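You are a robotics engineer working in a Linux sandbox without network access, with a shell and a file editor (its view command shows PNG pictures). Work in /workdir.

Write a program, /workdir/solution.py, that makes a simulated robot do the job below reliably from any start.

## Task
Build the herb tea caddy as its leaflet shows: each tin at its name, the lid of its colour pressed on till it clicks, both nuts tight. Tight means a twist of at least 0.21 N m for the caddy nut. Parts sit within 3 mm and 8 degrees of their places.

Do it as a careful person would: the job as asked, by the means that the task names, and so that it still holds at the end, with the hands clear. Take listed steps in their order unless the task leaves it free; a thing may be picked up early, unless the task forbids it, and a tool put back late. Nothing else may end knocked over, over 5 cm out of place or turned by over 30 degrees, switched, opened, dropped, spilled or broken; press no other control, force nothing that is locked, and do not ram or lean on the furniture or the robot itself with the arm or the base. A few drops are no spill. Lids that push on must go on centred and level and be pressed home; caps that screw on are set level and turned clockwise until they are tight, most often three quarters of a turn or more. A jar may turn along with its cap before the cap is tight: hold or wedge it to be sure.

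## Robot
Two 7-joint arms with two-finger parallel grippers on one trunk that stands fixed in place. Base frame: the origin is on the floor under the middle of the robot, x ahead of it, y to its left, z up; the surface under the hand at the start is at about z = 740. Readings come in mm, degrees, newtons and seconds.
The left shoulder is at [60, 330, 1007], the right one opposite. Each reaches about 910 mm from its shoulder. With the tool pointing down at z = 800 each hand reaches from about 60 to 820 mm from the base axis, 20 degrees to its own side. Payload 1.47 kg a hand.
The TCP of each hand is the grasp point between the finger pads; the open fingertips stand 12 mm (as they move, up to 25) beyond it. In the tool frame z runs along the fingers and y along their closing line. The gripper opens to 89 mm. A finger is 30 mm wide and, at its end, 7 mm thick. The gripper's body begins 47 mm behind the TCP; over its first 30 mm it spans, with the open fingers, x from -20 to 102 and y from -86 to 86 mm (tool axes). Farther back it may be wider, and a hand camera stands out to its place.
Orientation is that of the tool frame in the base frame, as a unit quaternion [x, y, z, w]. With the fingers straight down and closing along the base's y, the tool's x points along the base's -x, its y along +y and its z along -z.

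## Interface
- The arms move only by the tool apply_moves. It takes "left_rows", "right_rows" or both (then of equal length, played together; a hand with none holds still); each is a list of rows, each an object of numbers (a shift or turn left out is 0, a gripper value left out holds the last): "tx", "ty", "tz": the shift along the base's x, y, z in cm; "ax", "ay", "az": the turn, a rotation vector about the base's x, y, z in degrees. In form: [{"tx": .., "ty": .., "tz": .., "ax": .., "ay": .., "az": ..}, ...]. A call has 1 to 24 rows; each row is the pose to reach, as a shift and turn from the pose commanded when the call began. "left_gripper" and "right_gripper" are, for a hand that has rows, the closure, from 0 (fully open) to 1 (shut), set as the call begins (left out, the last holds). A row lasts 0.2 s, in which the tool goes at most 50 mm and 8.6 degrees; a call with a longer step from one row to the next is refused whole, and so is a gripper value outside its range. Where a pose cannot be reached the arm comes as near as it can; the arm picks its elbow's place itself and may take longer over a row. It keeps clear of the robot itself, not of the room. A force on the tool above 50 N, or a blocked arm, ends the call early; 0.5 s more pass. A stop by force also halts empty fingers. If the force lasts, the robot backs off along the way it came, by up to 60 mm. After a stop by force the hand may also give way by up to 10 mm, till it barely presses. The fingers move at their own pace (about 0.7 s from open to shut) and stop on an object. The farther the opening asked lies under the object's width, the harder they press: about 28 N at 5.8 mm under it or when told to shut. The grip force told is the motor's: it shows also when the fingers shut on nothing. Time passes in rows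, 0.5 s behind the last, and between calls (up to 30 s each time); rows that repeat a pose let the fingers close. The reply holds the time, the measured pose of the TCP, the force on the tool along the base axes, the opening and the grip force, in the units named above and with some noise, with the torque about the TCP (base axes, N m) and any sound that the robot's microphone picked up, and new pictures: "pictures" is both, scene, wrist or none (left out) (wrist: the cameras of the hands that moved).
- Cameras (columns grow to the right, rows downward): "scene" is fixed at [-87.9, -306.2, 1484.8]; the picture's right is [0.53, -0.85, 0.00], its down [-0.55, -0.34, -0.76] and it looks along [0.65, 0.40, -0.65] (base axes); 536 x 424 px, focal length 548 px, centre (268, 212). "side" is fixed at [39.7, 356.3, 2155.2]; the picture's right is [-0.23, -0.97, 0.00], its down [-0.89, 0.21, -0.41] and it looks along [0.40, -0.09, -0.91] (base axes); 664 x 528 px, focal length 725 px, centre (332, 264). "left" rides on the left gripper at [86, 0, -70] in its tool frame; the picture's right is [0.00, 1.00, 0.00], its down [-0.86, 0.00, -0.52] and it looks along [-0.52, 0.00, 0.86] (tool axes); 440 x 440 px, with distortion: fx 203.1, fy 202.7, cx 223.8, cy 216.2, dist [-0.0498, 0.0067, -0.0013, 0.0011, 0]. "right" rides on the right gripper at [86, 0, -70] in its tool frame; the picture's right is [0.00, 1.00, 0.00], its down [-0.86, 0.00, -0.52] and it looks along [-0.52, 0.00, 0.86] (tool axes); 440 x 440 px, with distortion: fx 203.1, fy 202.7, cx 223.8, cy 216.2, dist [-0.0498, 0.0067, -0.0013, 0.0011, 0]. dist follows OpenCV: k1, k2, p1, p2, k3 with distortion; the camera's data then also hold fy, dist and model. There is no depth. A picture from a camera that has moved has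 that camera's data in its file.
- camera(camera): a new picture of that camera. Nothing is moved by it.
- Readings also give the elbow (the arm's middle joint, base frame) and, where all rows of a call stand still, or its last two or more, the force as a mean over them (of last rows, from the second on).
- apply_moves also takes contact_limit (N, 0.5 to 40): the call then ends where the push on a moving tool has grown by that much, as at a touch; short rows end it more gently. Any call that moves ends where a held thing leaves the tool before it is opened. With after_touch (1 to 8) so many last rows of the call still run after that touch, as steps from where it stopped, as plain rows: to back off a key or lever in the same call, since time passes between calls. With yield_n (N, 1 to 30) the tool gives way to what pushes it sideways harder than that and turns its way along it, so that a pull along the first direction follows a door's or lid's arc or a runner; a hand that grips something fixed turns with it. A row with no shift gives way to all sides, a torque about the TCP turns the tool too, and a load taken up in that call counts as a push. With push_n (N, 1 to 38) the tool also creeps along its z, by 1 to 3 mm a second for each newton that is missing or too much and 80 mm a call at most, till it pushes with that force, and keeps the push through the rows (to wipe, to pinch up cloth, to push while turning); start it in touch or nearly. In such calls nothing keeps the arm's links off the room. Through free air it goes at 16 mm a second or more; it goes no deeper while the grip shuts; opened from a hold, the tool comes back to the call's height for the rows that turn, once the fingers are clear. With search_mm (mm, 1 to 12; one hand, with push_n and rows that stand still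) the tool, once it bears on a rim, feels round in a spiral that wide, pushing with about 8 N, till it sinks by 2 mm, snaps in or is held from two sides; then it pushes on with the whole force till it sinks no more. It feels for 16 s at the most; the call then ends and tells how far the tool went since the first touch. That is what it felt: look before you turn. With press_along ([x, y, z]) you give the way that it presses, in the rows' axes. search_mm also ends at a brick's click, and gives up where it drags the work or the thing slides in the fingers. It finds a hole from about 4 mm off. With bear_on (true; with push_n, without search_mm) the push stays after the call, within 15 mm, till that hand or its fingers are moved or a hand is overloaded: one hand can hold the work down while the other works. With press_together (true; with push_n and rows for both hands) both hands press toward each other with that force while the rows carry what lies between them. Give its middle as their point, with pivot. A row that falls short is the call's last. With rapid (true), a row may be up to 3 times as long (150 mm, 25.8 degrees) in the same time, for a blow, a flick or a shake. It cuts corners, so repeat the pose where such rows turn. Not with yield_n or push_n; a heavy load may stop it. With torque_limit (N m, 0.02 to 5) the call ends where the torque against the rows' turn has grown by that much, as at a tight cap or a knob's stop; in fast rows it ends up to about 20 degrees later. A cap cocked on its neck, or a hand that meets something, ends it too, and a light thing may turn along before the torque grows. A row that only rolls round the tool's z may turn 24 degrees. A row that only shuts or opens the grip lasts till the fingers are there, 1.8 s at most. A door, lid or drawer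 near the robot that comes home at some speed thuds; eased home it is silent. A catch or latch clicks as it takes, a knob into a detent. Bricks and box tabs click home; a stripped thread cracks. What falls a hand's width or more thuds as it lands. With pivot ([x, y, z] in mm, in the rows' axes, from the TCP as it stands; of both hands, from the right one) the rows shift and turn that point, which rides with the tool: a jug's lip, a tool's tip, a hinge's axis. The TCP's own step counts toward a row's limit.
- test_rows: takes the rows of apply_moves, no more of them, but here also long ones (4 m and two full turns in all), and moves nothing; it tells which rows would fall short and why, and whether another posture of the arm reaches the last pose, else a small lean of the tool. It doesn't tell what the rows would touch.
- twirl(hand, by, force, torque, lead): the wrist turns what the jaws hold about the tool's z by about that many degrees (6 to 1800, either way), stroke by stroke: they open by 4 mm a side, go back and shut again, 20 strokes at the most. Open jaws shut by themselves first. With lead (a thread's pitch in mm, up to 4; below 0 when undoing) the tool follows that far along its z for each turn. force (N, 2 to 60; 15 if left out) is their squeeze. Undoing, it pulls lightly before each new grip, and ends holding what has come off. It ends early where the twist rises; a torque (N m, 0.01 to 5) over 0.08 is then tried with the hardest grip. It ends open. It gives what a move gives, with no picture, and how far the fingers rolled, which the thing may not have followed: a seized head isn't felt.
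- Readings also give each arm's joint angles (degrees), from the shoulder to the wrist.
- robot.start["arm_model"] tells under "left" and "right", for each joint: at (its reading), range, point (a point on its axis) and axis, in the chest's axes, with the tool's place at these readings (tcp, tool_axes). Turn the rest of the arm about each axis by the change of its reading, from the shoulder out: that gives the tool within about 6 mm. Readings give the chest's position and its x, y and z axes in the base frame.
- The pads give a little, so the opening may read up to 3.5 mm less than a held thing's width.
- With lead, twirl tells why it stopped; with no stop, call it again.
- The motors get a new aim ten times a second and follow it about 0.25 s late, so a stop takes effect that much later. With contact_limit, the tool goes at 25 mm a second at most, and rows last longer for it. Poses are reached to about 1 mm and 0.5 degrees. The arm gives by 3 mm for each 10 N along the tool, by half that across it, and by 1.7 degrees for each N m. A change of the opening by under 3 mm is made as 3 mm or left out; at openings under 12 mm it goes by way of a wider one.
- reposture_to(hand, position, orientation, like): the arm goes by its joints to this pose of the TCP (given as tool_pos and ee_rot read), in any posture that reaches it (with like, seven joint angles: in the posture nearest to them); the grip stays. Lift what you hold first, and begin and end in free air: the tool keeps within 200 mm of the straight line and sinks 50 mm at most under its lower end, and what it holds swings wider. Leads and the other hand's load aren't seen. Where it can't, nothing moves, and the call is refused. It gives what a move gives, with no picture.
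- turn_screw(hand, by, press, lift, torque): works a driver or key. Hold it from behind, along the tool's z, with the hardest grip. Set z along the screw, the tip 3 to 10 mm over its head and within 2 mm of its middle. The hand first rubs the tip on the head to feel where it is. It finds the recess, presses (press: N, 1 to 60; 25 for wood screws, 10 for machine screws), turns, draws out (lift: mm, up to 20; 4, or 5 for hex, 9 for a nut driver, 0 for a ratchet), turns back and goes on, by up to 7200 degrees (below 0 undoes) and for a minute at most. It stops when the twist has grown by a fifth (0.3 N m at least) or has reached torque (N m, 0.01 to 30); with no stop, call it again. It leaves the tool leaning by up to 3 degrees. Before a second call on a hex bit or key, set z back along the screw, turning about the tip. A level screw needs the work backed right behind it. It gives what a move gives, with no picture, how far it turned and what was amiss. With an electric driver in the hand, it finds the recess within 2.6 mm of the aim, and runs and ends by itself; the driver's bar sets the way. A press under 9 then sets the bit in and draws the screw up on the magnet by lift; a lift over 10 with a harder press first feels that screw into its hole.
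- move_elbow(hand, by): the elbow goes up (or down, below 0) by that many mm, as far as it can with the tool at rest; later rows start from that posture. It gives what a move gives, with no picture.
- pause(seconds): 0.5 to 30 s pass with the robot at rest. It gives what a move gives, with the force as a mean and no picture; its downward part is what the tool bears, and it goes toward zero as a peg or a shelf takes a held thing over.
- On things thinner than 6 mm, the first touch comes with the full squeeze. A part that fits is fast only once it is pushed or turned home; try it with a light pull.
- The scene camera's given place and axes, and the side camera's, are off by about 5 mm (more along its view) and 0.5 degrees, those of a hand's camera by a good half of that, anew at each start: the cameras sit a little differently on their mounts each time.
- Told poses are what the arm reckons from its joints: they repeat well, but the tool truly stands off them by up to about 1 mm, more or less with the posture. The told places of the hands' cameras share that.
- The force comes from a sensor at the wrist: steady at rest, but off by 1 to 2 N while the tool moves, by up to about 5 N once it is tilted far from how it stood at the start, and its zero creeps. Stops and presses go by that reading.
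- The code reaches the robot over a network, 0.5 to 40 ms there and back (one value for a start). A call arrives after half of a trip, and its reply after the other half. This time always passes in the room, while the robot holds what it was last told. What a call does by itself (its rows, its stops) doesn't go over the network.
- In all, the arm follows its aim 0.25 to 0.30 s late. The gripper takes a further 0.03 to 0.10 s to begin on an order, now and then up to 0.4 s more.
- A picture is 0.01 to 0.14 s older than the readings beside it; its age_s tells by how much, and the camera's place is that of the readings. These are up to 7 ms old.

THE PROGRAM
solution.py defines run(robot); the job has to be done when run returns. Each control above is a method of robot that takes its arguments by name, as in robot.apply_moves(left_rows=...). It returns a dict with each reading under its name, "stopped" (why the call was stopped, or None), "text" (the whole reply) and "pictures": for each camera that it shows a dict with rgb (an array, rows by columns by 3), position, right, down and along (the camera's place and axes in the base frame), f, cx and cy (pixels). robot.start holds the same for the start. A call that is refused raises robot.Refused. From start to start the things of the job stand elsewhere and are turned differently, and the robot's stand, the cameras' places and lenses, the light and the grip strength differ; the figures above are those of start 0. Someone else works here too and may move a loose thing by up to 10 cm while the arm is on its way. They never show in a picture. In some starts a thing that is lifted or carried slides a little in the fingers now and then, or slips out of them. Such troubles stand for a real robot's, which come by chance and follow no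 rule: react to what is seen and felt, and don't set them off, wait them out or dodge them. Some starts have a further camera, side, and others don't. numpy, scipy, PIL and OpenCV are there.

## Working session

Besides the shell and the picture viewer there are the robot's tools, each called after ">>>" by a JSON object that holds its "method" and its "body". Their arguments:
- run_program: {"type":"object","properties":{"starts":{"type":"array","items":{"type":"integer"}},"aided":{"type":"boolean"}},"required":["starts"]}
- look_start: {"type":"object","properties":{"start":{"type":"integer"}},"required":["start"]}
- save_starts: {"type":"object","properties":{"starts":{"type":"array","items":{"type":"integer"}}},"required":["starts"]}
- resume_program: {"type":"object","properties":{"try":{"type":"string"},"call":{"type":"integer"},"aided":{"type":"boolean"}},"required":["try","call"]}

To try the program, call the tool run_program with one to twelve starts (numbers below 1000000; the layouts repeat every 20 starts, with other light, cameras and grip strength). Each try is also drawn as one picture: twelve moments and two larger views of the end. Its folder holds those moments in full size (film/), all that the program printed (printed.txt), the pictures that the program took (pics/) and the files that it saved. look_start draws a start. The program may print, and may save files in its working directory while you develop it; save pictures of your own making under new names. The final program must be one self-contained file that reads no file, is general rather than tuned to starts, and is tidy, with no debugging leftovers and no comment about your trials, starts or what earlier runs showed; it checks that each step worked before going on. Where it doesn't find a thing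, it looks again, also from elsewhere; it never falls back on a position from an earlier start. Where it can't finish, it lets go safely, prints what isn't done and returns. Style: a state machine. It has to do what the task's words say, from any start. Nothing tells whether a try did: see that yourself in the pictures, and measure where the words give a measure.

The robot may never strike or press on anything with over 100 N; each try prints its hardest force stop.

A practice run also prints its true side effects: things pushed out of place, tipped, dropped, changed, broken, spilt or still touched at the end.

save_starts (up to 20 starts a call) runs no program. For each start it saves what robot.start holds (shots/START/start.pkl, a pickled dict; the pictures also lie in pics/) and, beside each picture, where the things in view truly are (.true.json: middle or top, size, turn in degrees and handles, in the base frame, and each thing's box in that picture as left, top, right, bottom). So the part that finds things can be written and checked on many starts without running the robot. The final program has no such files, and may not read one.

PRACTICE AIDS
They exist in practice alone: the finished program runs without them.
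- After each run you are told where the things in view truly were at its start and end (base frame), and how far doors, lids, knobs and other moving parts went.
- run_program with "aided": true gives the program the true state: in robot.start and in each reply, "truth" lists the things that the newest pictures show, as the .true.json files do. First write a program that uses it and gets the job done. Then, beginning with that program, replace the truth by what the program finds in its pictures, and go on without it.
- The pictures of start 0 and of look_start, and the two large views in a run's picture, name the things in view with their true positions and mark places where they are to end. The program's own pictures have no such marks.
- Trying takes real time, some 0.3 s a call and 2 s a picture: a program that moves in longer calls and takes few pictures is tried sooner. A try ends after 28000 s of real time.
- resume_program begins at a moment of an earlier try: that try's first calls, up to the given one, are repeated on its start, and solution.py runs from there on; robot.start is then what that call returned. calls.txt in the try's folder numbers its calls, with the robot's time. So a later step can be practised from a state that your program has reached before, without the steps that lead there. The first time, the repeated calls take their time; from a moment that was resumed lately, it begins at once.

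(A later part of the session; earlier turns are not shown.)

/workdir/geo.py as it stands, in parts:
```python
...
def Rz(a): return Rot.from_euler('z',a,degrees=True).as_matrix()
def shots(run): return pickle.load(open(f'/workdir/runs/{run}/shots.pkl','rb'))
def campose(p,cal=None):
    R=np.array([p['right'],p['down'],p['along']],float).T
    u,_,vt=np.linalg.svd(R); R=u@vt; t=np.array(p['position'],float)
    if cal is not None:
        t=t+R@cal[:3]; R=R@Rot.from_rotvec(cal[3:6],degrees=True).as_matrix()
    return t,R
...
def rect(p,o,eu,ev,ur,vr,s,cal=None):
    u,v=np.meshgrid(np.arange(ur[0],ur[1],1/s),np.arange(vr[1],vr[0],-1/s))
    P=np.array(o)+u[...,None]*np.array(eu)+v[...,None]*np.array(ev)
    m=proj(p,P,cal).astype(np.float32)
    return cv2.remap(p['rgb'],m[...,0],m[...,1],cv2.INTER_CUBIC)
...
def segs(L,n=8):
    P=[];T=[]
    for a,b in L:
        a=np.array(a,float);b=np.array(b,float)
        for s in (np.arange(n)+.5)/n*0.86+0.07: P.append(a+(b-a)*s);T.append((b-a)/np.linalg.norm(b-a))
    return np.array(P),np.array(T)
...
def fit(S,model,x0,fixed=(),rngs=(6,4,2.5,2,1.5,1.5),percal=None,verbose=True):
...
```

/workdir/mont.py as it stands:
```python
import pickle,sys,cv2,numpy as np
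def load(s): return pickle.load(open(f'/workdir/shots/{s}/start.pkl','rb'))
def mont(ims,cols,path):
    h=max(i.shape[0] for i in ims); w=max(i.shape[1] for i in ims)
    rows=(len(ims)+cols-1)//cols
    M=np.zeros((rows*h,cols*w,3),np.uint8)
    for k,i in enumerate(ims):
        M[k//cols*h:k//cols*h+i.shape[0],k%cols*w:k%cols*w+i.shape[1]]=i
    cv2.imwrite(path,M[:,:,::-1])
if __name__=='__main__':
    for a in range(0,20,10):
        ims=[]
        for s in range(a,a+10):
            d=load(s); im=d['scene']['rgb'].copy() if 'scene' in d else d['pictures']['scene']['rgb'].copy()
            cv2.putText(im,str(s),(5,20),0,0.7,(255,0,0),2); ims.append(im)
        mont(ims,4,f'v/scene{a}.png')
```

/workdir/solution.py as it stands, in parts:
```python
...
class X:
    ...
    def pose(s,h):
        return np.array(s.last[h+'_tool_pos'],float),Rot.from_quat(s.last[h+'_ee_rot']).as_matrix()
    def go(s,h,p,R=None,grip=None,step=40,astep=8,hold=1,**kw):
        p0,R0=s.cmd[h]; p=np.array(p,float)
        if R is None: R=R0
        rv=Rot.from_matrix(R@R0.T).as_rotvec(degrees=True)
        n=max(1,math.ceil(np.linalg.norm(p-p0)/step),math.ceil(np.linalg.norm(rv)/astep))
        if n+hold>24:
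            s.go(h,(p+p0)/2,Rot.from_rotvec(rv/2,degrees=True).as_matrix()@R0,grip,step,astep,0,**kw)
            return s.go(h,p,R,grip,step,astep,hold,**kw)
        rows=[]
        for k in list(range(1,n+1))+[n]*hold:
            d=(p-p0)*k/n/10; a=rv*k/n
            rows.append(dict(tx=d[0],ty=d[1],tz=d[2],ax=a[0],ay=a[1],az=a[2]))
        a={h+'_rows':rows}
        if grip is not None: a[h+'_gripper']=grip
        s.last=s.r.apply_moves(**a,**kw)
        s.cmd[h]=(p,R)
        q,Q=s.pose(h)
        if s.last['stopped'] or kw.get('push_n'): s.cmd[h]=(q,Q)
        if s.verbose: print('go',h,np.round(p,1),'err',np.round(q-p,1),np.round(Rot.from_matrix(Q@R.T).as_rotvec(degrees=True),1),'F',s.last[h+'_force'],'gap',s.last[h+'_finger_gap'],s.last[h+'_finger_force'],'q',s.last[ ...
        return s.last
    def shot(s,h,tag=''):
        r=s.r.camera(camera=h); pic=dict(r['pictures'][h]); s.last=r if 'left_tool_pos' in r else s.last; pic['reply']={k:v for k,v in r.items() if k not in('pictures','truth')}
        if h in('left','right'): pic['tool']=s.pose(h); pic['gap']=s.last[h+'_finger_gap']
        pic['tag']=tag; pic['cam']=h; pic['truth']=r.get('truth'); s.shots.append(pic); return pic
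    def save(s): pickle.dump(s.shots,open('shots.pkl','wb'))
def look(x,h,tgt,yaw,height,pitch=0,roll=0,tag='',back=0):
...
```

View /workdir/v/a.png

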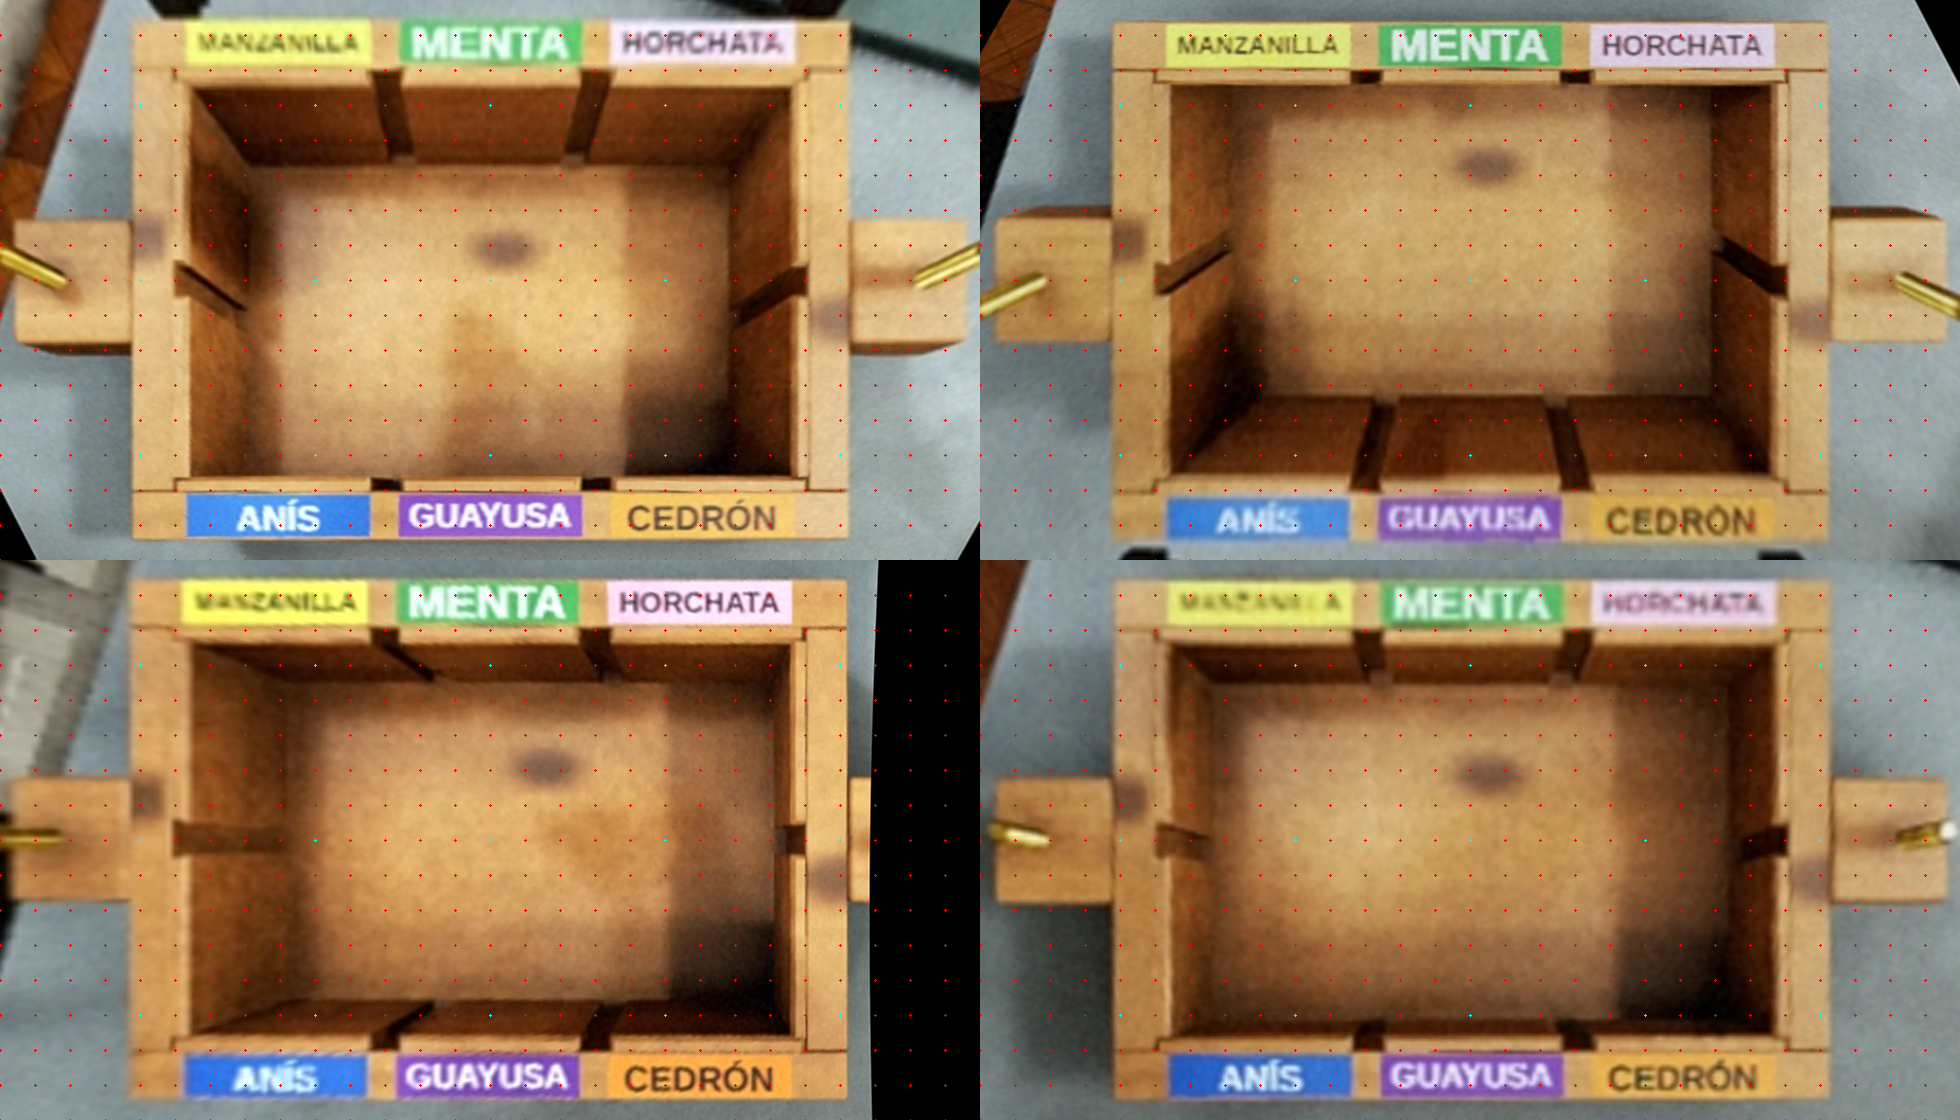

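```bash
cd /workdir; cat > dev/m4.py <<'E'
import sys; sys.path.insert(0,'/workdir')
from geo import *
S=shots('003_start0')
def grid(im,ur,vr,s):
    for u in range(ur[0],ur[1],10):
        for v in range(vr[0],vr[1],10): cv2.circle(im,(int((u-ur[0])*s),int((vr[1]-v)*s)),1,(255,0,0) if u%50 or v%50 else (0,255,255),-1)
    return im
G=[p for p in S if p['tag']=='grip' and p['cam']=='right']; F=[p for p in S if p['tag']=='self']
mont([cv2.resize(p['rgb'],None,fx=1,fy=1) for p in F[1:5]+[G[0],G[2],G[4],G[6]]],4,'v/a.png')
E
python3 dev/m4.py
```

```text
(no output)
```

View /workdir/v/a.png

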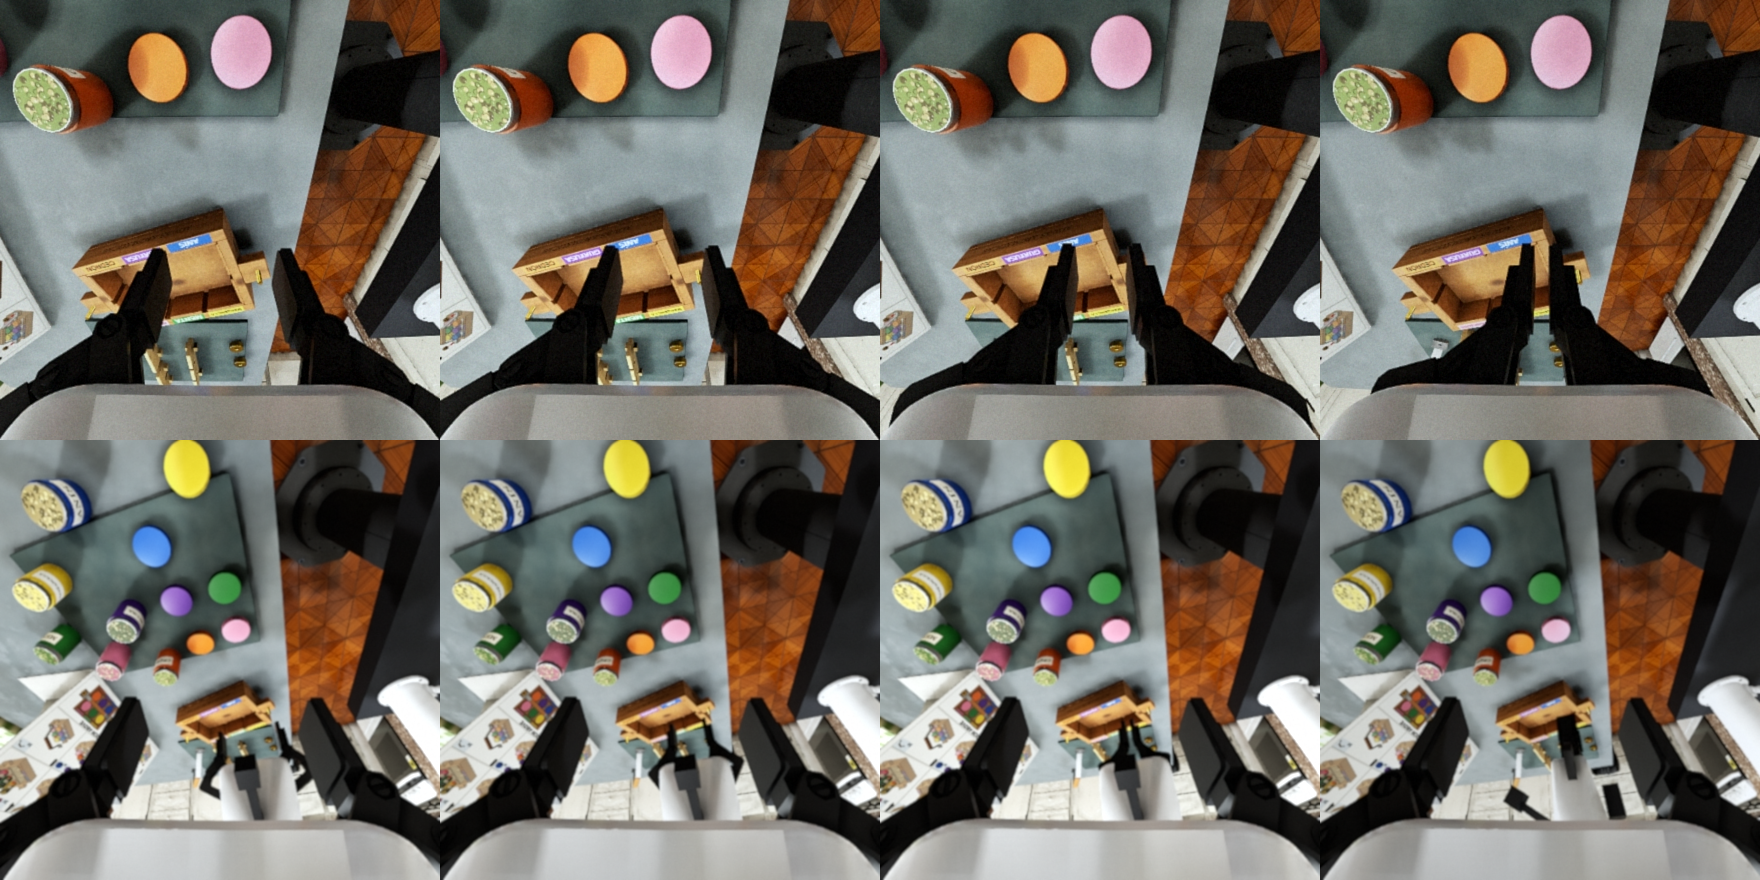

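```bash
cd /workdir; mkdir -p src; cat > src/p1_base.py <<'E'
import math

import cv2
import numpy as np
from scipy.spatial.transform import Rotation

UP = np.array([0.0, 0.0, 1.0])
FULL_GAP = 88.8


def unit(v):
    v = np.asarray(v, float)
    return v / np.maximum(np.linalg.norm(v, axis=-1, keepdims=True), 1e-9)


def norm(v):
    return float(np.linalg.norm(v))


def rot(vector):
    """Rotation matrix of a rotation vector in degrees."""
    return cv2.Rodrigues(np.radians(np.asarray(vector, float)))[0]


def rotvec(matrix):
    return Rotation.from_matrix(matrix).as_rotvec(degrees=True)


def spin(degrees):
    return rot(UP * degrees)


def angle(a, b):
    return math.degrees(math.acos(np.clip(unit(a) @ unit(b), -1.0, 1.0)))


def wrap(degrees, period=360.0):
    return (degrees + period / 2) % period - period / 2


def heading(v):
    return math.degrees(math.atan2(v[1], v[0]))


def swing(a, b):
    """The shortest rotation that takes direction a to direction b."""
    axis = np.cross(a, b)
    if norm(axis) < 1e-9:
        axis = np.cross(a, [1.0, 0.3, 0.1])
    return rot(unit(axis) * angle(a, b))


class Pose:
    """A rigid frame: place p and axes R (as columns)."""

    def __init__(self, p=(0, 0, 0), R=None):
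        self.p = np.array(p, float)
        self.R = np.eye(3) if R is None else np.array(R, float)

    def __matmul__(self, other):
        return Pose(self.p + self.R @ other.p, self.R @ other.R)

    def inverse(self):
        return Pose(-self.p @ self.R, self.R.T)

    def out(self, points):
        return np.asarray(points, float) @ self.R.T + self.p

    def into(self, points):
        return (np.asarray(points, float) - self.p) @ self.R

    def shifted(self, shift):
        return Pose(self.p + shift, self.R)

    def turned(self, matrix, about=None):
        about = self.p if about is None else about
        return Pose(about + matrix @ (self.p - about), matrix @ self.R)

    @property
    def x(self):
        return self.R[:, 0]

    @property
    def y(self):
        return self.R[:, 1]

    @property
    def z(self):
        return self.R[:, 2]


def downward(yaw):
    """Tool axes with the fingers down and the camera looking toward the heading yaw."""
    return spin(yaw) @ np.diag([-1.0, 1.0, -1.0])


def tip_length(gap):
    """How far the fingertips stand beyond the TCP at this opening."""
    return math.sqrt(55.0 ** 2 - (35.5 - (FULL_GAP - gap) / 2) ** 2) - 30.0
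E
cat > dev/xarm.py <<'E'
import pickle, time
np.set_printoptions(suppress=True,precision=1,linewidth=170)
class XA:
    def __init__(s,W,name):
        s.W=W; s.r=W.r; s.n=name; m=s.r.start.get('arm_model')
        s.sh=np.array([60,330 if name=='left' else -330,1007.]); s.sg=1 if name=='left' else -1
    def rd(s,k): return s.W.last[s.n+'_'+k]
    @property
    def pose(s): return Pose(s.rd('tool_pos'),Rotation.from_quat(s.rd('ee_rot')).as_matrix())
    def outward(s,p,z):
        d=p-s.sh; return unit(d-z*(d@z))
    def twist(s,P):
        e=s.outward(P.p,P.z); return math.degrees(math.atan2(np.cross(e,-P.x)@-P.z,e@-P.x))%360
    def orient(s,p,z,tw):
        x=-(rot(-z*tw)@s.outward(p,z)); return Pose(p,np.array([x,np.cross(z,x),z]).T)
    def span(s,P): return norm(P.p-247*P.z-76*s.outward(P.p,P.z)-s.sh)
    def rows(s,rows,**kw):
        g=kw.pop('gap',None)
        if g is not None: kw[s.n+'_gripper']=float(np.clip(1-g/FULL_GAP,0,1))
        R=[dict(tx=d[0]/10,ty=d[1]/10,tz=d[2]/10,ax=a[0],ay=a[1],az=a[2]) for d,a in rows]
        s.W.last=s.r.apply_moves(**{s.n+'_rows':R},**kw); return s.W.last
    def show(s,tag=''):
        L=s.W.last; P=s.pose
        extra=[l for l in L['text'].split('\n') if not any(l.startswith(k) for k in('clock','left_','right_','chest','left joints','right joints'))]
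        print(tag,s.n[0],P.p,'yaw %.1f tilt %.1f'%(heading(-P.x),angle(P.z,-UP)),'F',s.rd('force'),'T',s.rd('wrist_torque'),'gap',s.rd('finger_gap'),s.rd('finger_force'),'q',np.round(s.rd('joint angles')).astype(int),'|'.join(extra)[:400])
    def go(s,G,gap=None,tag='go'):
        for it in range(6):
            P=s.pose; t0=s.twist(P); est=180+s.sg*s.rd('joint angles')[6]; t0=est+wrap(t0-est); t1=s.twist(G)
            n=max(1,math.ceil(norm(G.p-P.p)/40),math.ceil((abs(t1-t0)+angle(P.z,G.z)+angle((P.p-s.sh)*[1,1,0],(G.p-s.sh)*[1,1,0]))/7))
            rv=rotvec(swing(P.z,G.z)); rows=[]
            for k in list(range(1,min(n,22)+1)):
                Q=s.orient(P.p+(G.p-P.p)*k/n,rot(rv*k/n)@P.z,t0+(t1-t0)*k/n); rows.append((Q.p-P.p,rotvec(Q.R@P.R.T)))
            s.rows(rows+rows[-1:],gap=gap)
            if n<=22: break
        e=s.pose.p-G.p
        if tag: s.show(tag+' err %.1f'%norm(e))
    def rel(s,d,a=(0,0,0),step=30,hold=1,tag='rel',**kw):
        d=np.array(d,float);a=np.array(a,float); n=max(1,math.ceil(norm(d)/step),math.ceil(norm(a)/8))
        s.rows([(d*k/n,a*k/n) for k in list(range(1,n+1))+[n]*hold],**kw)
        if tag: s.show(tag)
    def grip(s,gap): s.rel((0,0,0),hold=1,gap=gap,tag='grip')
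    def shot(s,tag=''): return s.W.shot(s.n,tag)
    def look(s,tgt,yaw,height,lean=(0,0,0),tag=''):
        R=rot(lean)@downward(yaw); al=R@np.array([-0.35,0,0.937]); cam=np.array(tgt,float)+al*height/al[2]
        s.go(Pose(cam-R@[86,0,-70.],R),tag=''); s.shot(tag)
class XW:
    def __init__(s,r): s.r=r; s.last=r.start; s.shots=[]; s.L=XA(s,'left'); s.R=XA(s,'right')
    def shot(s,h,tag=''):
        pic=dict(s.r.camera(camera=h)['pictures'][h]); pic['tag']=tag; pic['cam']=h
        if h in('left','right'):
            a=s.L if h=='left' else s.R; pic['tool']=(a.pose.p,a.pose.R); pic['gap']=a.rd('finger_gap')
        s.shots.append(pic); pickle.dump(s.shots,open('shots.pkl','wb')); return pic
E
cat > dev/e3.py <<'E'
def run(robot):
    W=XW(robot); L,R=W.L,W.R
    R.go(Pose([450,-200,1000],downward(200)))
    W.last=robot.move_elbow(hand='right',by=200); R.show('elbow'); print(W.last['right_elbow'])
    for tgt,yaw,ht in[([543,-100,763],200,130),([543,-100,763],100,130),([623,-100,809],100,130),([623,-100,809],200,130),([623,-100,790],290,170),([623,-100,790],340,170)]:
        R.look(tgt,yaw,ht,tag='tins')
    R.look([623,-100,790],290,110,lean=rot([0,0,290])@[0,-25,0],tag='tins')
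    R.go(Pose([500,-200,1000],downward(90)))
    L.go(Pose([480,200,950],downward(90)))
    W.last=robot.move_elbow(hand='left',by=200); L.show('elbow'); print(W.last['left_elbow'])
    R.go(Pose([480,-40,980],rot([55,0,0])@downward(90)))
    L.go(Pose([480,100,870],downward(90)))
    R.shot('grip'); L.grip(49); R.shot('grip'); L.grip(8); R.shot('grip'); L.grip(88.8)
    L.go(Pose([480,130,870],downward(180))); R.shot('grip')
    L.go(Pose([480,200,780+60],downward(180))); R.shot('grip')
    L.go(Pose([480,200,950],downward(180)))
    R.go(Pose([350,-400,1050],downward(180)))
    for tgt,yaw,ht in[([547,523,780],180,130),([547,523,780],270,150),([600,523,780],110,190),([470,500,760],180,110),([470,500,760],90,110),([470,500,760],270,110)]:
        L.look(tgt,yaw,ht,tag='div'); L.show()
    L.look([547,523,770],180,110,lean=[0,25,0],tag='div'); L.show()
    L.go(Pose([600,523,950],downward(160)))
    for tgt,yaw,ht,ln in[([751,571,790],156,210,[0,-25,0]),([751,571,790],66,210,[0,-20,0]),([751,571,790],246,210,[0,-20,0]),([700,470,760],120,170,[0,-10,0])]:
        L.look(tgt,yaw,ht,ln,tag='handle'); L.show()
E
cat src/p1_base.py dev/xarm.py dev/e3.py > solution.py
```

```text
(no output)
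```

>>> {"method": "run_program", "body": {"starts": [0]}}

```text
start 0: the program ran to its end; ended at 114 s after 62 calls; force stops 0; side effects: none; picture: runs/004_start0/film.png
truly, at the start (base frame, mm): herb caddy box middle [554.0, 237.0, 774.0], turned 18.0 degrees; long divider middle [547.0, 523.0, 767.0], turned -89.0 degrees; cross divider middle [626.0, 596.0, 767.0], turned -89.0 degrees; cross divider middle [628.0, 452.0, 767.0], turned -89.0 degrees; chamomile tin middle [705.0, -182.0, 779.0], turned -90.0 degrees; mint tin middle [769.0, -91.0, 774.0], turned 3.0 degrees; horchata tin middle [695.0, -31.0, 779.0], turned 87.0 degrees; aniseed tin middle [620.0, -254.0, 770.0], turned -97.0 degrees; guayusa tin middle [623.0, -100.0, 779.0], turned -90.0 degrees; verbena tin middle [608.0, 13.0, 779.0], turned 14.0 degrees; caddy handle middle [751.0, 571.0, 786.0], turned -114.0 degrees; yellow tin lid middle [471.0, -243.0, 753.0], turned -107.0 degrees; green tin lid middle [465.0, -100.0, 756.0], turned -90.0 degrees; pink tin lid middle [465.0, -18.0, 756.0], turned -90.0 degrees; blue tin lid middle [543.0, -182.0, 756.0], turned -90.0 degrees; purple tin lid middle [543.0, -100.0, 756.0], turned -90.0 degrees
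truly, at the end (base frame, mm): herb caddy box middle [554.0, 237.0, 774.0], turned 18.0 degrees; long divider middle [547.0, 523.0, 767.0], turned -89.0 degrees; cross divider middle [626.0, 596.0, 767.0], turned -89.0 degrees; cross divider middle [628.0, 452.0, 767.0], turned -89.0 degrees; chamomile tin middle [705.0, -182.0, 779.0], turned -90.0 degrees; mint tin middle [769.0, -91.0, 774.0], turned 3.0 degrees; horchata tin middle [695.0, -31.0, 779.0], turned 87.0 degrees; aniseed tin middle [620.0, -254.0, 770.0], turned -97.0 degrees; guayusa tin middle [623.0, -100.0, 779.0], turned -90.0 degrees; verbena tin middle [608.0, 13.0, 779.0], turned 14.0 degrees; caddy handle middle [751.0, 571.0, 786.0], turned -114.0 degrees; yellow tin lid middle [471.0, -243.0, 753.0], turned -107.0 degrees; green tin lid middle [465.0, -100.0, 756.0], turned -90.0 degrees; pink tin lid middle [465.0, -18.0, 756.0], turned -90.0 degrees; blue tin lid middle [543.0, -182.0, 756.0], turned -90.0 degrees; purple tin lid middle [543.0, -100.0, 756.0], turned -90.0 degrees
870. ] yaw 90.0 tilt 0.0 F [0.0, 0.1, 0.0] T [-0.02, 0.0, 0.0] gap 48.8 0.0 q [ 70  12 -43 123  11  49 -69] 
grip l [480.5 100.1 870. ] yaw 90.0 tilt 0.0 F [-0.1, 0.0, 0.1] T [0.0, 0.0, 0.01] gap 8.1 0.0 q [ 70  12 -43 123  11  49 -69] 
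grip l [480.5 100.1 870. ] yaw 90.0 tilt 0.0 F [-0.1, -0.1, 0.1] T [0.01, -0.01, 0.0] gap 88.8 0.0 q [ 70  12 -43 123  11  49 -69] 
go err 0.2 l [479.9 129.9 870.1] yaw 179.9 tilt 0.2 F [-0.1, -0.1, 0.0] T [0.0, -0.01, 0.0] gap 88.8 0.1 q [ 80  11 -55 126  13  48  16] 
go err 1.1 l [479.  200.3 840.3] yaw -179.7 tilt 0.3 F [-0.1, 0.0, -0.1] T [0.0, -0.01, 0.0] gap 88.8 0.1 q [ 74  10 -57 133  12  42   9] 
go err 1.3 l [481.3 200.2 949.7] yaw 179.8 tilt 0.2 F [0.0, -0.1, -0.2] T [0.0, 0.0, 0.0] gap 88.8 0.1 q [ 80  -9 -60 125  -9  60  24] 
go err 0.9 r [ 349.3 -399.6 1049.6] yaw 179.9 tilt 0.3 F [0.1, 0.1, -0.1] T [-0.01, 0.01, 0.0] gap 88.8 0.1 q [ 42 -49 -37 133 -27  89  16] 
 l [510.  522.7 839.8] yaw -179.9 tilt 0.2 F [0.2, 0.2, 0.0] T [-0.04, 0.03, 0.01] gap 88.8 0.1 q [ 33  26 -60 121  30  50 -44] 
 l [546.7 493.1 860. ] yaw -89.9 tilt 0.3 F [-0.1, 0.2, -0.1] T [-0.05, 0.0, 0.01] gap 88.8 0.1 q [ 44  41 -73 113  45  62  41] 
 l [594.5 536.7 900.5] yaw 110.1 tilt 0.2 F [0.0, 0.2, 0.0] T [-0.03, 0.01, 0.01] gap 88.8 0.2 q [  14   30  -43   97   22   62 -106] 
 l [424.7 500.2 799.3] yaw -179.8 tilt 0.3 F [0.2, 0.2, 0.1] T [-0.04, 0.02, 0.0] gap 88.8 0.2 q [ 41  12 -65 142  20  34 -40] 
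 l [470.4 544.5 799.9] yaw 89.9 tilt 0.2 F [0.0, 0.2, -0.1] T [-0.04, 0.0, 0.01] gap 88.8 0.2 q [  12   18  -40  129   19   38 -132] 
 l [469.6 454.7 800.1] yaw -90.2 tilt 0.1 F [0.2, 0.3, 0.0] T [-0.05, 0.02, 0.0] gap 88.8 0.2 q [ 57  34 -75 134  48  48  39] 
 l [551.9 523.7 852.7] yaw -180.0 tilt 24.9 F [0.2, 0.3, 0.2] T [-0.06, -0.01, 0.06] gap 88.8 0.1 q [ 14  47 -46  81  20  87 -34] 
go err 1.0 l [600.1 522.1 950.3] yaw 159.9 tilt 0.1 F [-0.1, 0.0, 0.0] T [-0.01, -0.02, 0.01] gap 88.8 0.1 q [ 18  28 -47  92  21  70 -53] 
 l [686.6 576.8 903. ] yaw 154.1 tilt 25.0 F [0.2, 0.1, 0.1] T [0.01, 0.04, -0.03] gap 88.8 0.1 q [  6  34 -36  95  46  41 -77] 
 l [692.9 568.1 946.8] yaw 67.3 tilt 20.4 F [0.1, -0.1, 0.2] T [0.02, 0.03, -0.01] gap 88.8 0.1 q [  -3   30  -24   88   27   48 -152] 
 l [699.5 565.7 922.3] yaw -112.9 tilt 20.0 F [0.1, -0.2, 0.1] T [0.04, 0.02, -0.01] gap 88.8 0.2 q [ 15  42 -51  86  51  54  16] 
 l [671.8 490.3 853.9] yaw 119.5 tilt 9.9 F [0.0, 0.0, -0.1] T [0.01, 0.0, -0.01] gap 88.8 0.0 q [ 11  36 -32  95  28  47 -93]
```

```bash
cd /workdir; head -12 runs/004_start0/printed.txt | cut -c1-220; cat > dev/m4.py <<'E'
import sys; sys.path.insert(0,'/workdir')
from geo import *
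S=shots('004_start0')
print([(i,p['tag']) for i,p in enumerate(S)])
def grid(im,ur,vr,s):
    for u in range(ur[0],ur[1],10):
        for v in range(vr[0],vr[1],10): cv2.circle(im,(int((u-ur[0])*s),int((vr[1]-v)*s)),1,(255,0,0) if u%50 or v%50 else (0,255,255),-1)
    return im
G=[p for p in S if p['tag']=='grip']
ims=[]
for p,o in zip(G,[[480.5,85,870]]*3+[[480,115,870],[479,185,840]]):
    ur,vr=(-110,110),(-40,170)
    im=rect(p,o,[1,0,0],[0,0,1],ur,vr,2.6); im=(255*(im/255)**.55).astype(np.uint8)
    ims.append(grid(im,ur,vr,2.6))
F=[p for p in shots('003_start0') if p['tag']=='self']
x=pickle.load(open('cal0.pkl','rb')); cal=np.array([x['c%d'%i] for i in range(6)])
p=F[4]; tp,tR=p['tool']; ur,vr=(-50,50),(-40,50)
im=rect(p,tp+tR[:,0]*15,tR[:,1],-tR[:,2],ur,vr,5.5,cal); im=(255*(im/255)**.5).astype(np.uint8); ims.append(grid(im,ur,vr,5.5))
mont(ims,3,'v/a.png')
E
python3 dev/m4.py
```

```text
go err 0.4 r [ 449.7 -199.9 1000.3] yaw -160.0 tilt 0.3 F [0.0, 0.3, 0.3] T [-0.03, 0.0, 0.0] gap 88.8 0.1 q [ 54 -15 -33 124  -9  68   6] 
elbow r [ 449.7 -200.  1000.2] yaw -160.0 tilt 0.2 F [0.0, 0.2, 0.3] T [-0.02, 0.0, 0.0] gap 88.8 0.0 q [ 54 -15 -33 124  -9  68   6] right hand out of reach, approached as far as the arm can: row 1
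[63.9, -372.8, 1301.1]
go err 0.4 r [ 500.1 -199.7  999.8] yaw 89.9 tilt 0.4 F [-0.1, 0.2, 0.4] T [-0.02, -0.01, 0.01] gap 88.8 0.1 q [ 59  -4 -42 115  -3  68 109] 
go err 0.3 l [480.2 199.8 949.9] yaw 90.0 tilt 0.2 F [0.0, 0.0, 0.1] T [0.0, 0.0, 0.0] gap 88.8 0.0 q [ 64  -6 -45 125  -5  60 -69] 
elbow l [480.3 199.8 950.1] yaw 90.0 tilt 0.0 F [0.1, 0.0, 0.0] T [-0.01, 0.01, 0.01] gap 88.8 0.1 q [ 64  -6 -45 125  -5  60 -69] left hand out of reach, approached as far as the arm can: row 1
[95.0, 343.1, 1301.7]
go err 0.7 r [479.4 -40.4 980.1] yaw 89.8 tilt 54.8 F [-0.1, -0.9, 2.0] T [-0.15, -0.02, 0.0] gap 88.8 0.0 q [ 72  -1 -54 129  68  56  64] 
go err 0.4 l [480.4  99.9 870. ] yaw 90.0 tilt 0.2 F [0.1, 0.0, 0.0] T [-0.01, 0.01, 0.0] gap 88.8 0.1 q [ 70  12 -43 123  11  49 -69] 
grip l [480.5 100.1 870. ] yaw 90.0 tilt 0.0 F [0.0, 0.1, 0.0] T [-0.02, 0.0, 0.0] gap 48.8 0.0 q [ 70  12 -43 123  11  49 -69] 
grip l [480.5 100.1 870. ] yaw 90.0 tilt 0.0 F [-0.1, 0.0, 0.1] T [0.0, 0.0, 0.01] gap 8.1 0.0 q [ 70  12 -43 123  11  49 -69] 
grip l [480.5 100.1 870. ] yaw 90.0 tilt 0.0 F [-0.1, -0.1, 0.1] T [0.01, -0.01, 0.0] gap 88.8 0.0 q [ 70  12 -43 123  11  49 -69] 
[(0, 'tins'), (1, 'tins'), (2, 'tins'), (3, 'tins'), (4, 'tins'), (5, 'tins'), (6, 'tins'), (7, 'grip'), (8, 'grip'), (9, 'grip'), (10, 'grip'), (11, 'grip'), (12, 'div'), (13, 'div'), (14, 'div'), (15, 'div'), (16, 'div'), (17, 'div'), (18, 'div'), (19, 'handle'), (20, 'handle'), (21, 'handle'), (22, 'handle')]
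```

View /workdir/v/a.png

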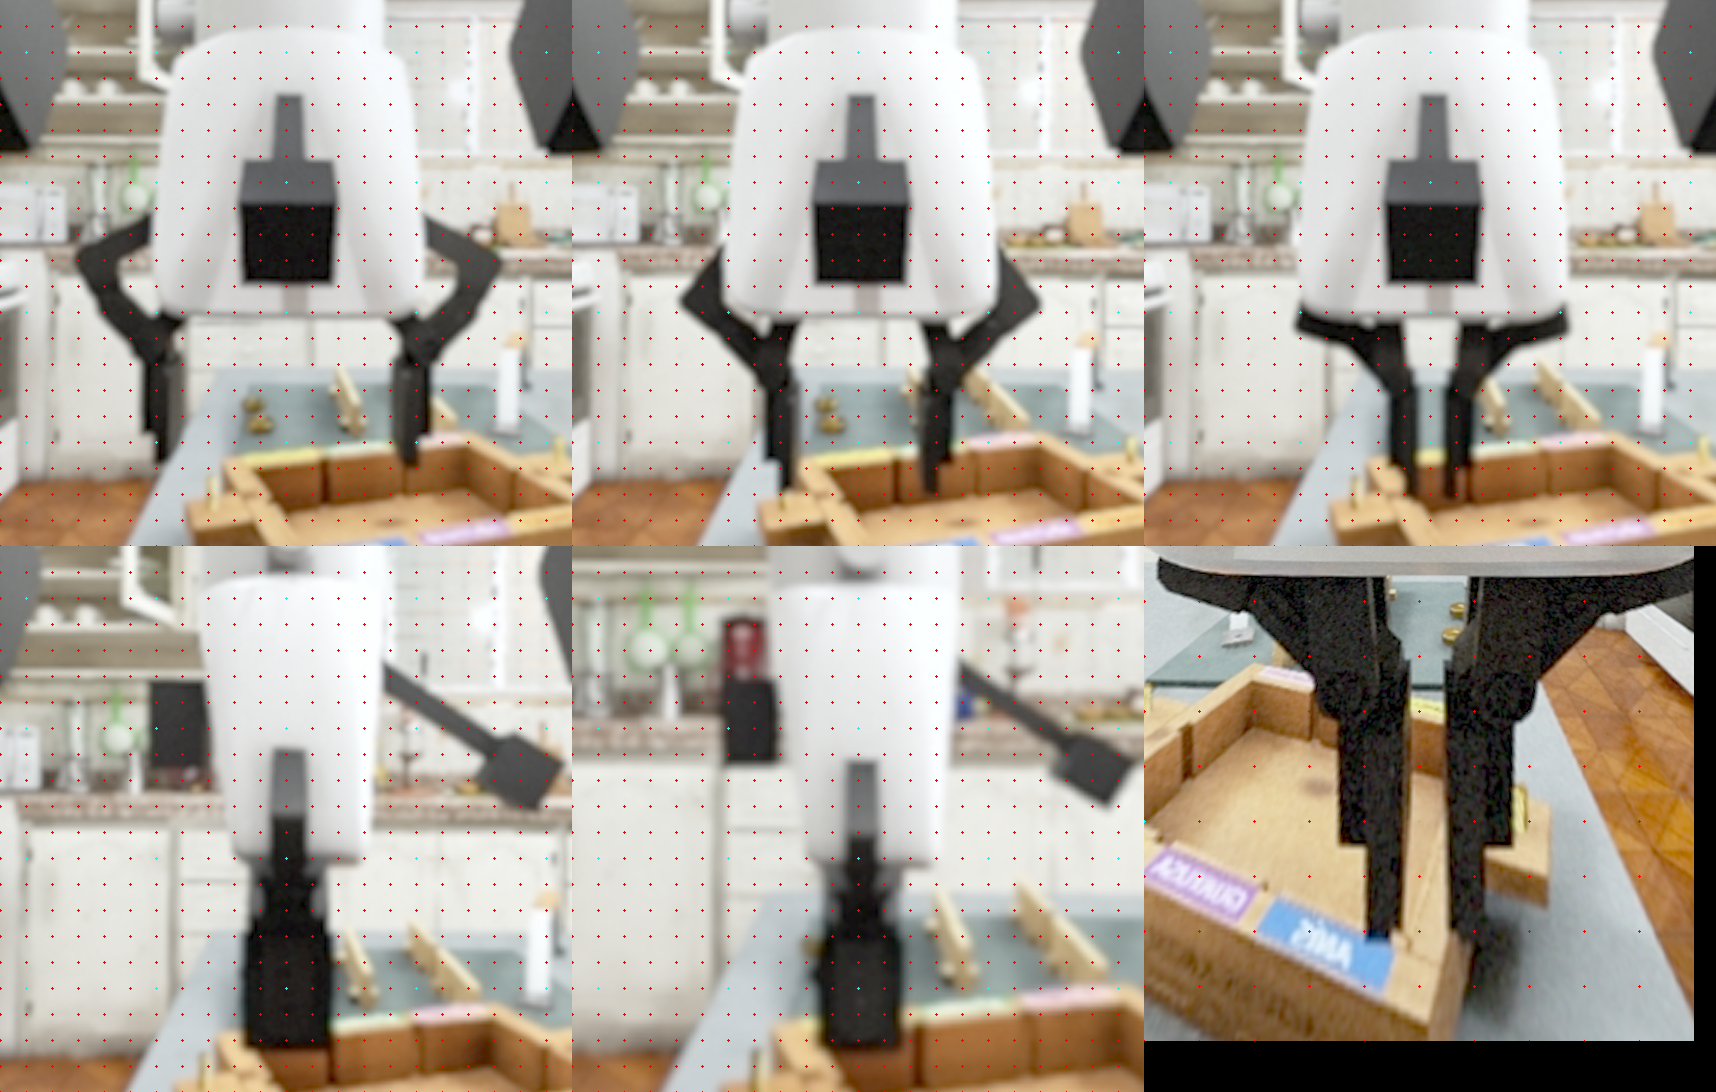

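```bash
cd /workdir; cat > dev/m5.py <<'E'
import sys; sys.path.insert(0,'/workdir')
from geo import *
S=shots('004_start0')
mont([S[i]['rgb'] for i in (12,13,14,15,16,18,19,20,21,22,2,6)],4,'v/a.png')
E
python3 dev/m5.py
```

```text
(no output)
```

View /workdir/v/a.png

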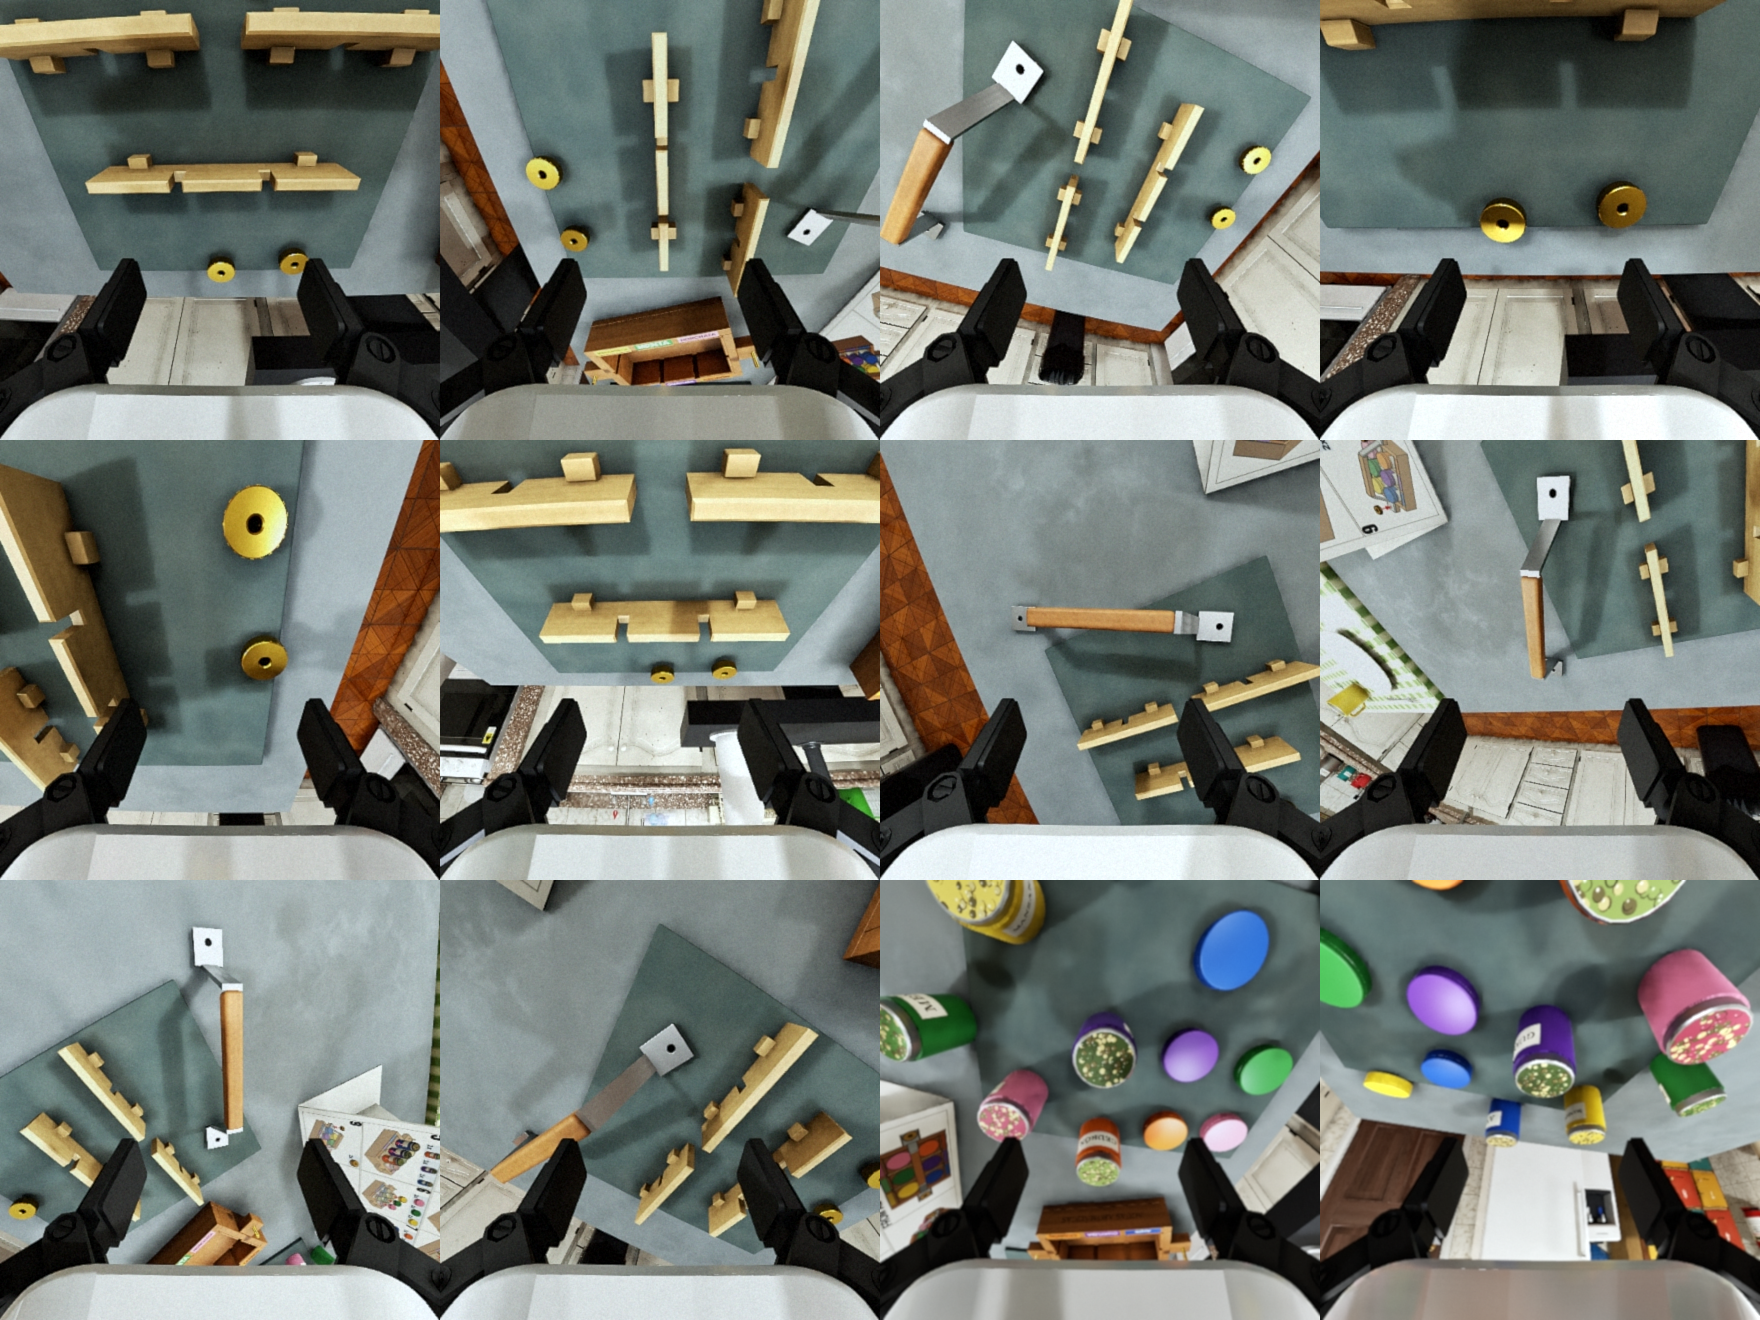

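```bash
cd /workdir; cat >> geo.py <<'E'
def grid(im,ur,vr,s,st=10):
    for u in range(ur[0],ur[1],st):
        for v in range(vr[0],vr[1],st): cv2.circle(im,(int((u-ur[0])*s),int((vr[1]-v)*s)),1,(255,0,0) if u%50 or v%50 else (0,255,255),-1)
    return im
def rg(p,o,eu,ev,ur,vr,s,cal=None): return grid(rect(p,o,eu,ev,ur,vr,s,cal),ur,vr,s)
def calof(x): return np.array([x['c%d'%i] for i in range(6)])
def circle(r,z,n=32):
    a=np.arange(n)*2*np.pi/n
    return np.stack([r*np.cos(a),r*np.sin(a),z+0*a],1),np.stack([-np.sin(a),np.cos(a),0*a],1)
E
cat > dev/m5.py <<'E'
import sys; sys.path.insert(0,'/workdir')
from geo import *
S=shots('004_start0'); S2=shots('002_start0')
x=pickle.load(open('cal0.pkl','rb')); cal=calof(x); C={k:x[k] for k in x if k[0]=='c'}
def div(d,cam):
    L=[];h=d['h'];t=d['t']
    for a,b in((-d['l'],-30-d['s']),(-30+d['s'],30-d['s']),(30+d['s'],d['l'])):
        L+=[((a,t,0),(b,t,0)),((a,-t,0),(b,-t,0)),((a,-t,0),(a,t,0)),((b,-t,0),(b,t,0))]
    P,T=segs(L,6);R=Rz(d['yaw'])
    return P@R.T+[d['x'],d['y'],d['z']],T@R.T,np.ones(len(P),bool)
d=fit([S[12],S[13],S[14],S[18],S2[7],S2[11]],div,dict(C,x=547,y=523,z=786,yaw=91,l=89.5,t=4,s=4.3,h=37),list(C)+['h'],(3,2,2,1.5))
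def nut(d,cam):
    P,T=circle(d['r'],0);P2,T2=circle(d['ri'],0,16);P=np.r_[P,P2];T=np.r_[T,T2]
    return P+[d['x'],d['y'],d['z']],T,np.ones(len(P),bool)
def back(p,uv,z):
    t,R=campose(p,cal); v=cv2.undistortPoints(np.array([[uv]],float),np.array([[p['f'],0,p['cx']],[0,p['fy'],p['cy']],[0,0,1]]),p['dist'])[0,0]
    r=R@[v[0],v[1],1]; return t+r*(z-t[2])/r[2]
n0=back(S[16],(255,83),761); print(n0)
n=fit([S[13],S[15],S[16],S[17],S2[7],S2[8]],nut,dict(C,x=n0[0],y=n0[1],z=761,r=15,ri=3.2),list(C),(5,3,2,1.5))
R=Rz(d['yaw']); H=Rz(-114)
a=rg(S[18],np.array([d['x'],d['y'],d['z']])-R[:,1]*4,R[:,0],[0,0,1],(-100,100),(-50,10),4.5,cal)
b=rg(S[18],[632,452,786],R[:,0],[0,0,1],(-100,100),(-50,10),4.5,cal)
b=rg(S2[9],[624,452,786],R[:,0],[0,0,1],(-100,100),(-50,10),4.5,cal)
c=rg(S[19],[751,571,752],H[:,0],H[:,1],(-150,150),(-30,30),3,cal)
e=rg(S[19],[751,571,827],H[:,0],H[:,1],(-150,150),(-30,30),3,cal)
f=rg(S[14],[751,571,745],H[:,0],[0,0,1],(-150,150),(-10,100),3,cal)
g=rg(S[15],[n['x'],n['y'],n['z']],[0,1,0],[1,0,0],(-100,100),(-30,30),4.5,cal)
cv2.imwrite('v/a.png',np.hstack([np.vstack([a,b,g]),np.vstack([c,e,f,np.zeros((120,900,3),np.uint8)])])[:,:,::-1])
E
python3 dev/m5.py
```

```text
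x=545.94 y=523.17 z=785.23 yaw=91.43 l=89.25 t=4.08 s=4.29
med 0.365 [0.31, 0.25, 0.45, 0.3, 0.54, 0.5]
[454.32 452.22 761.  ]
x=454.58 y=452.55 z=763.12 r=13.75 ri=3.24
med 0.389 [0.51, 0.61, 0.67, 0.38, 0.2, 0.18]
```

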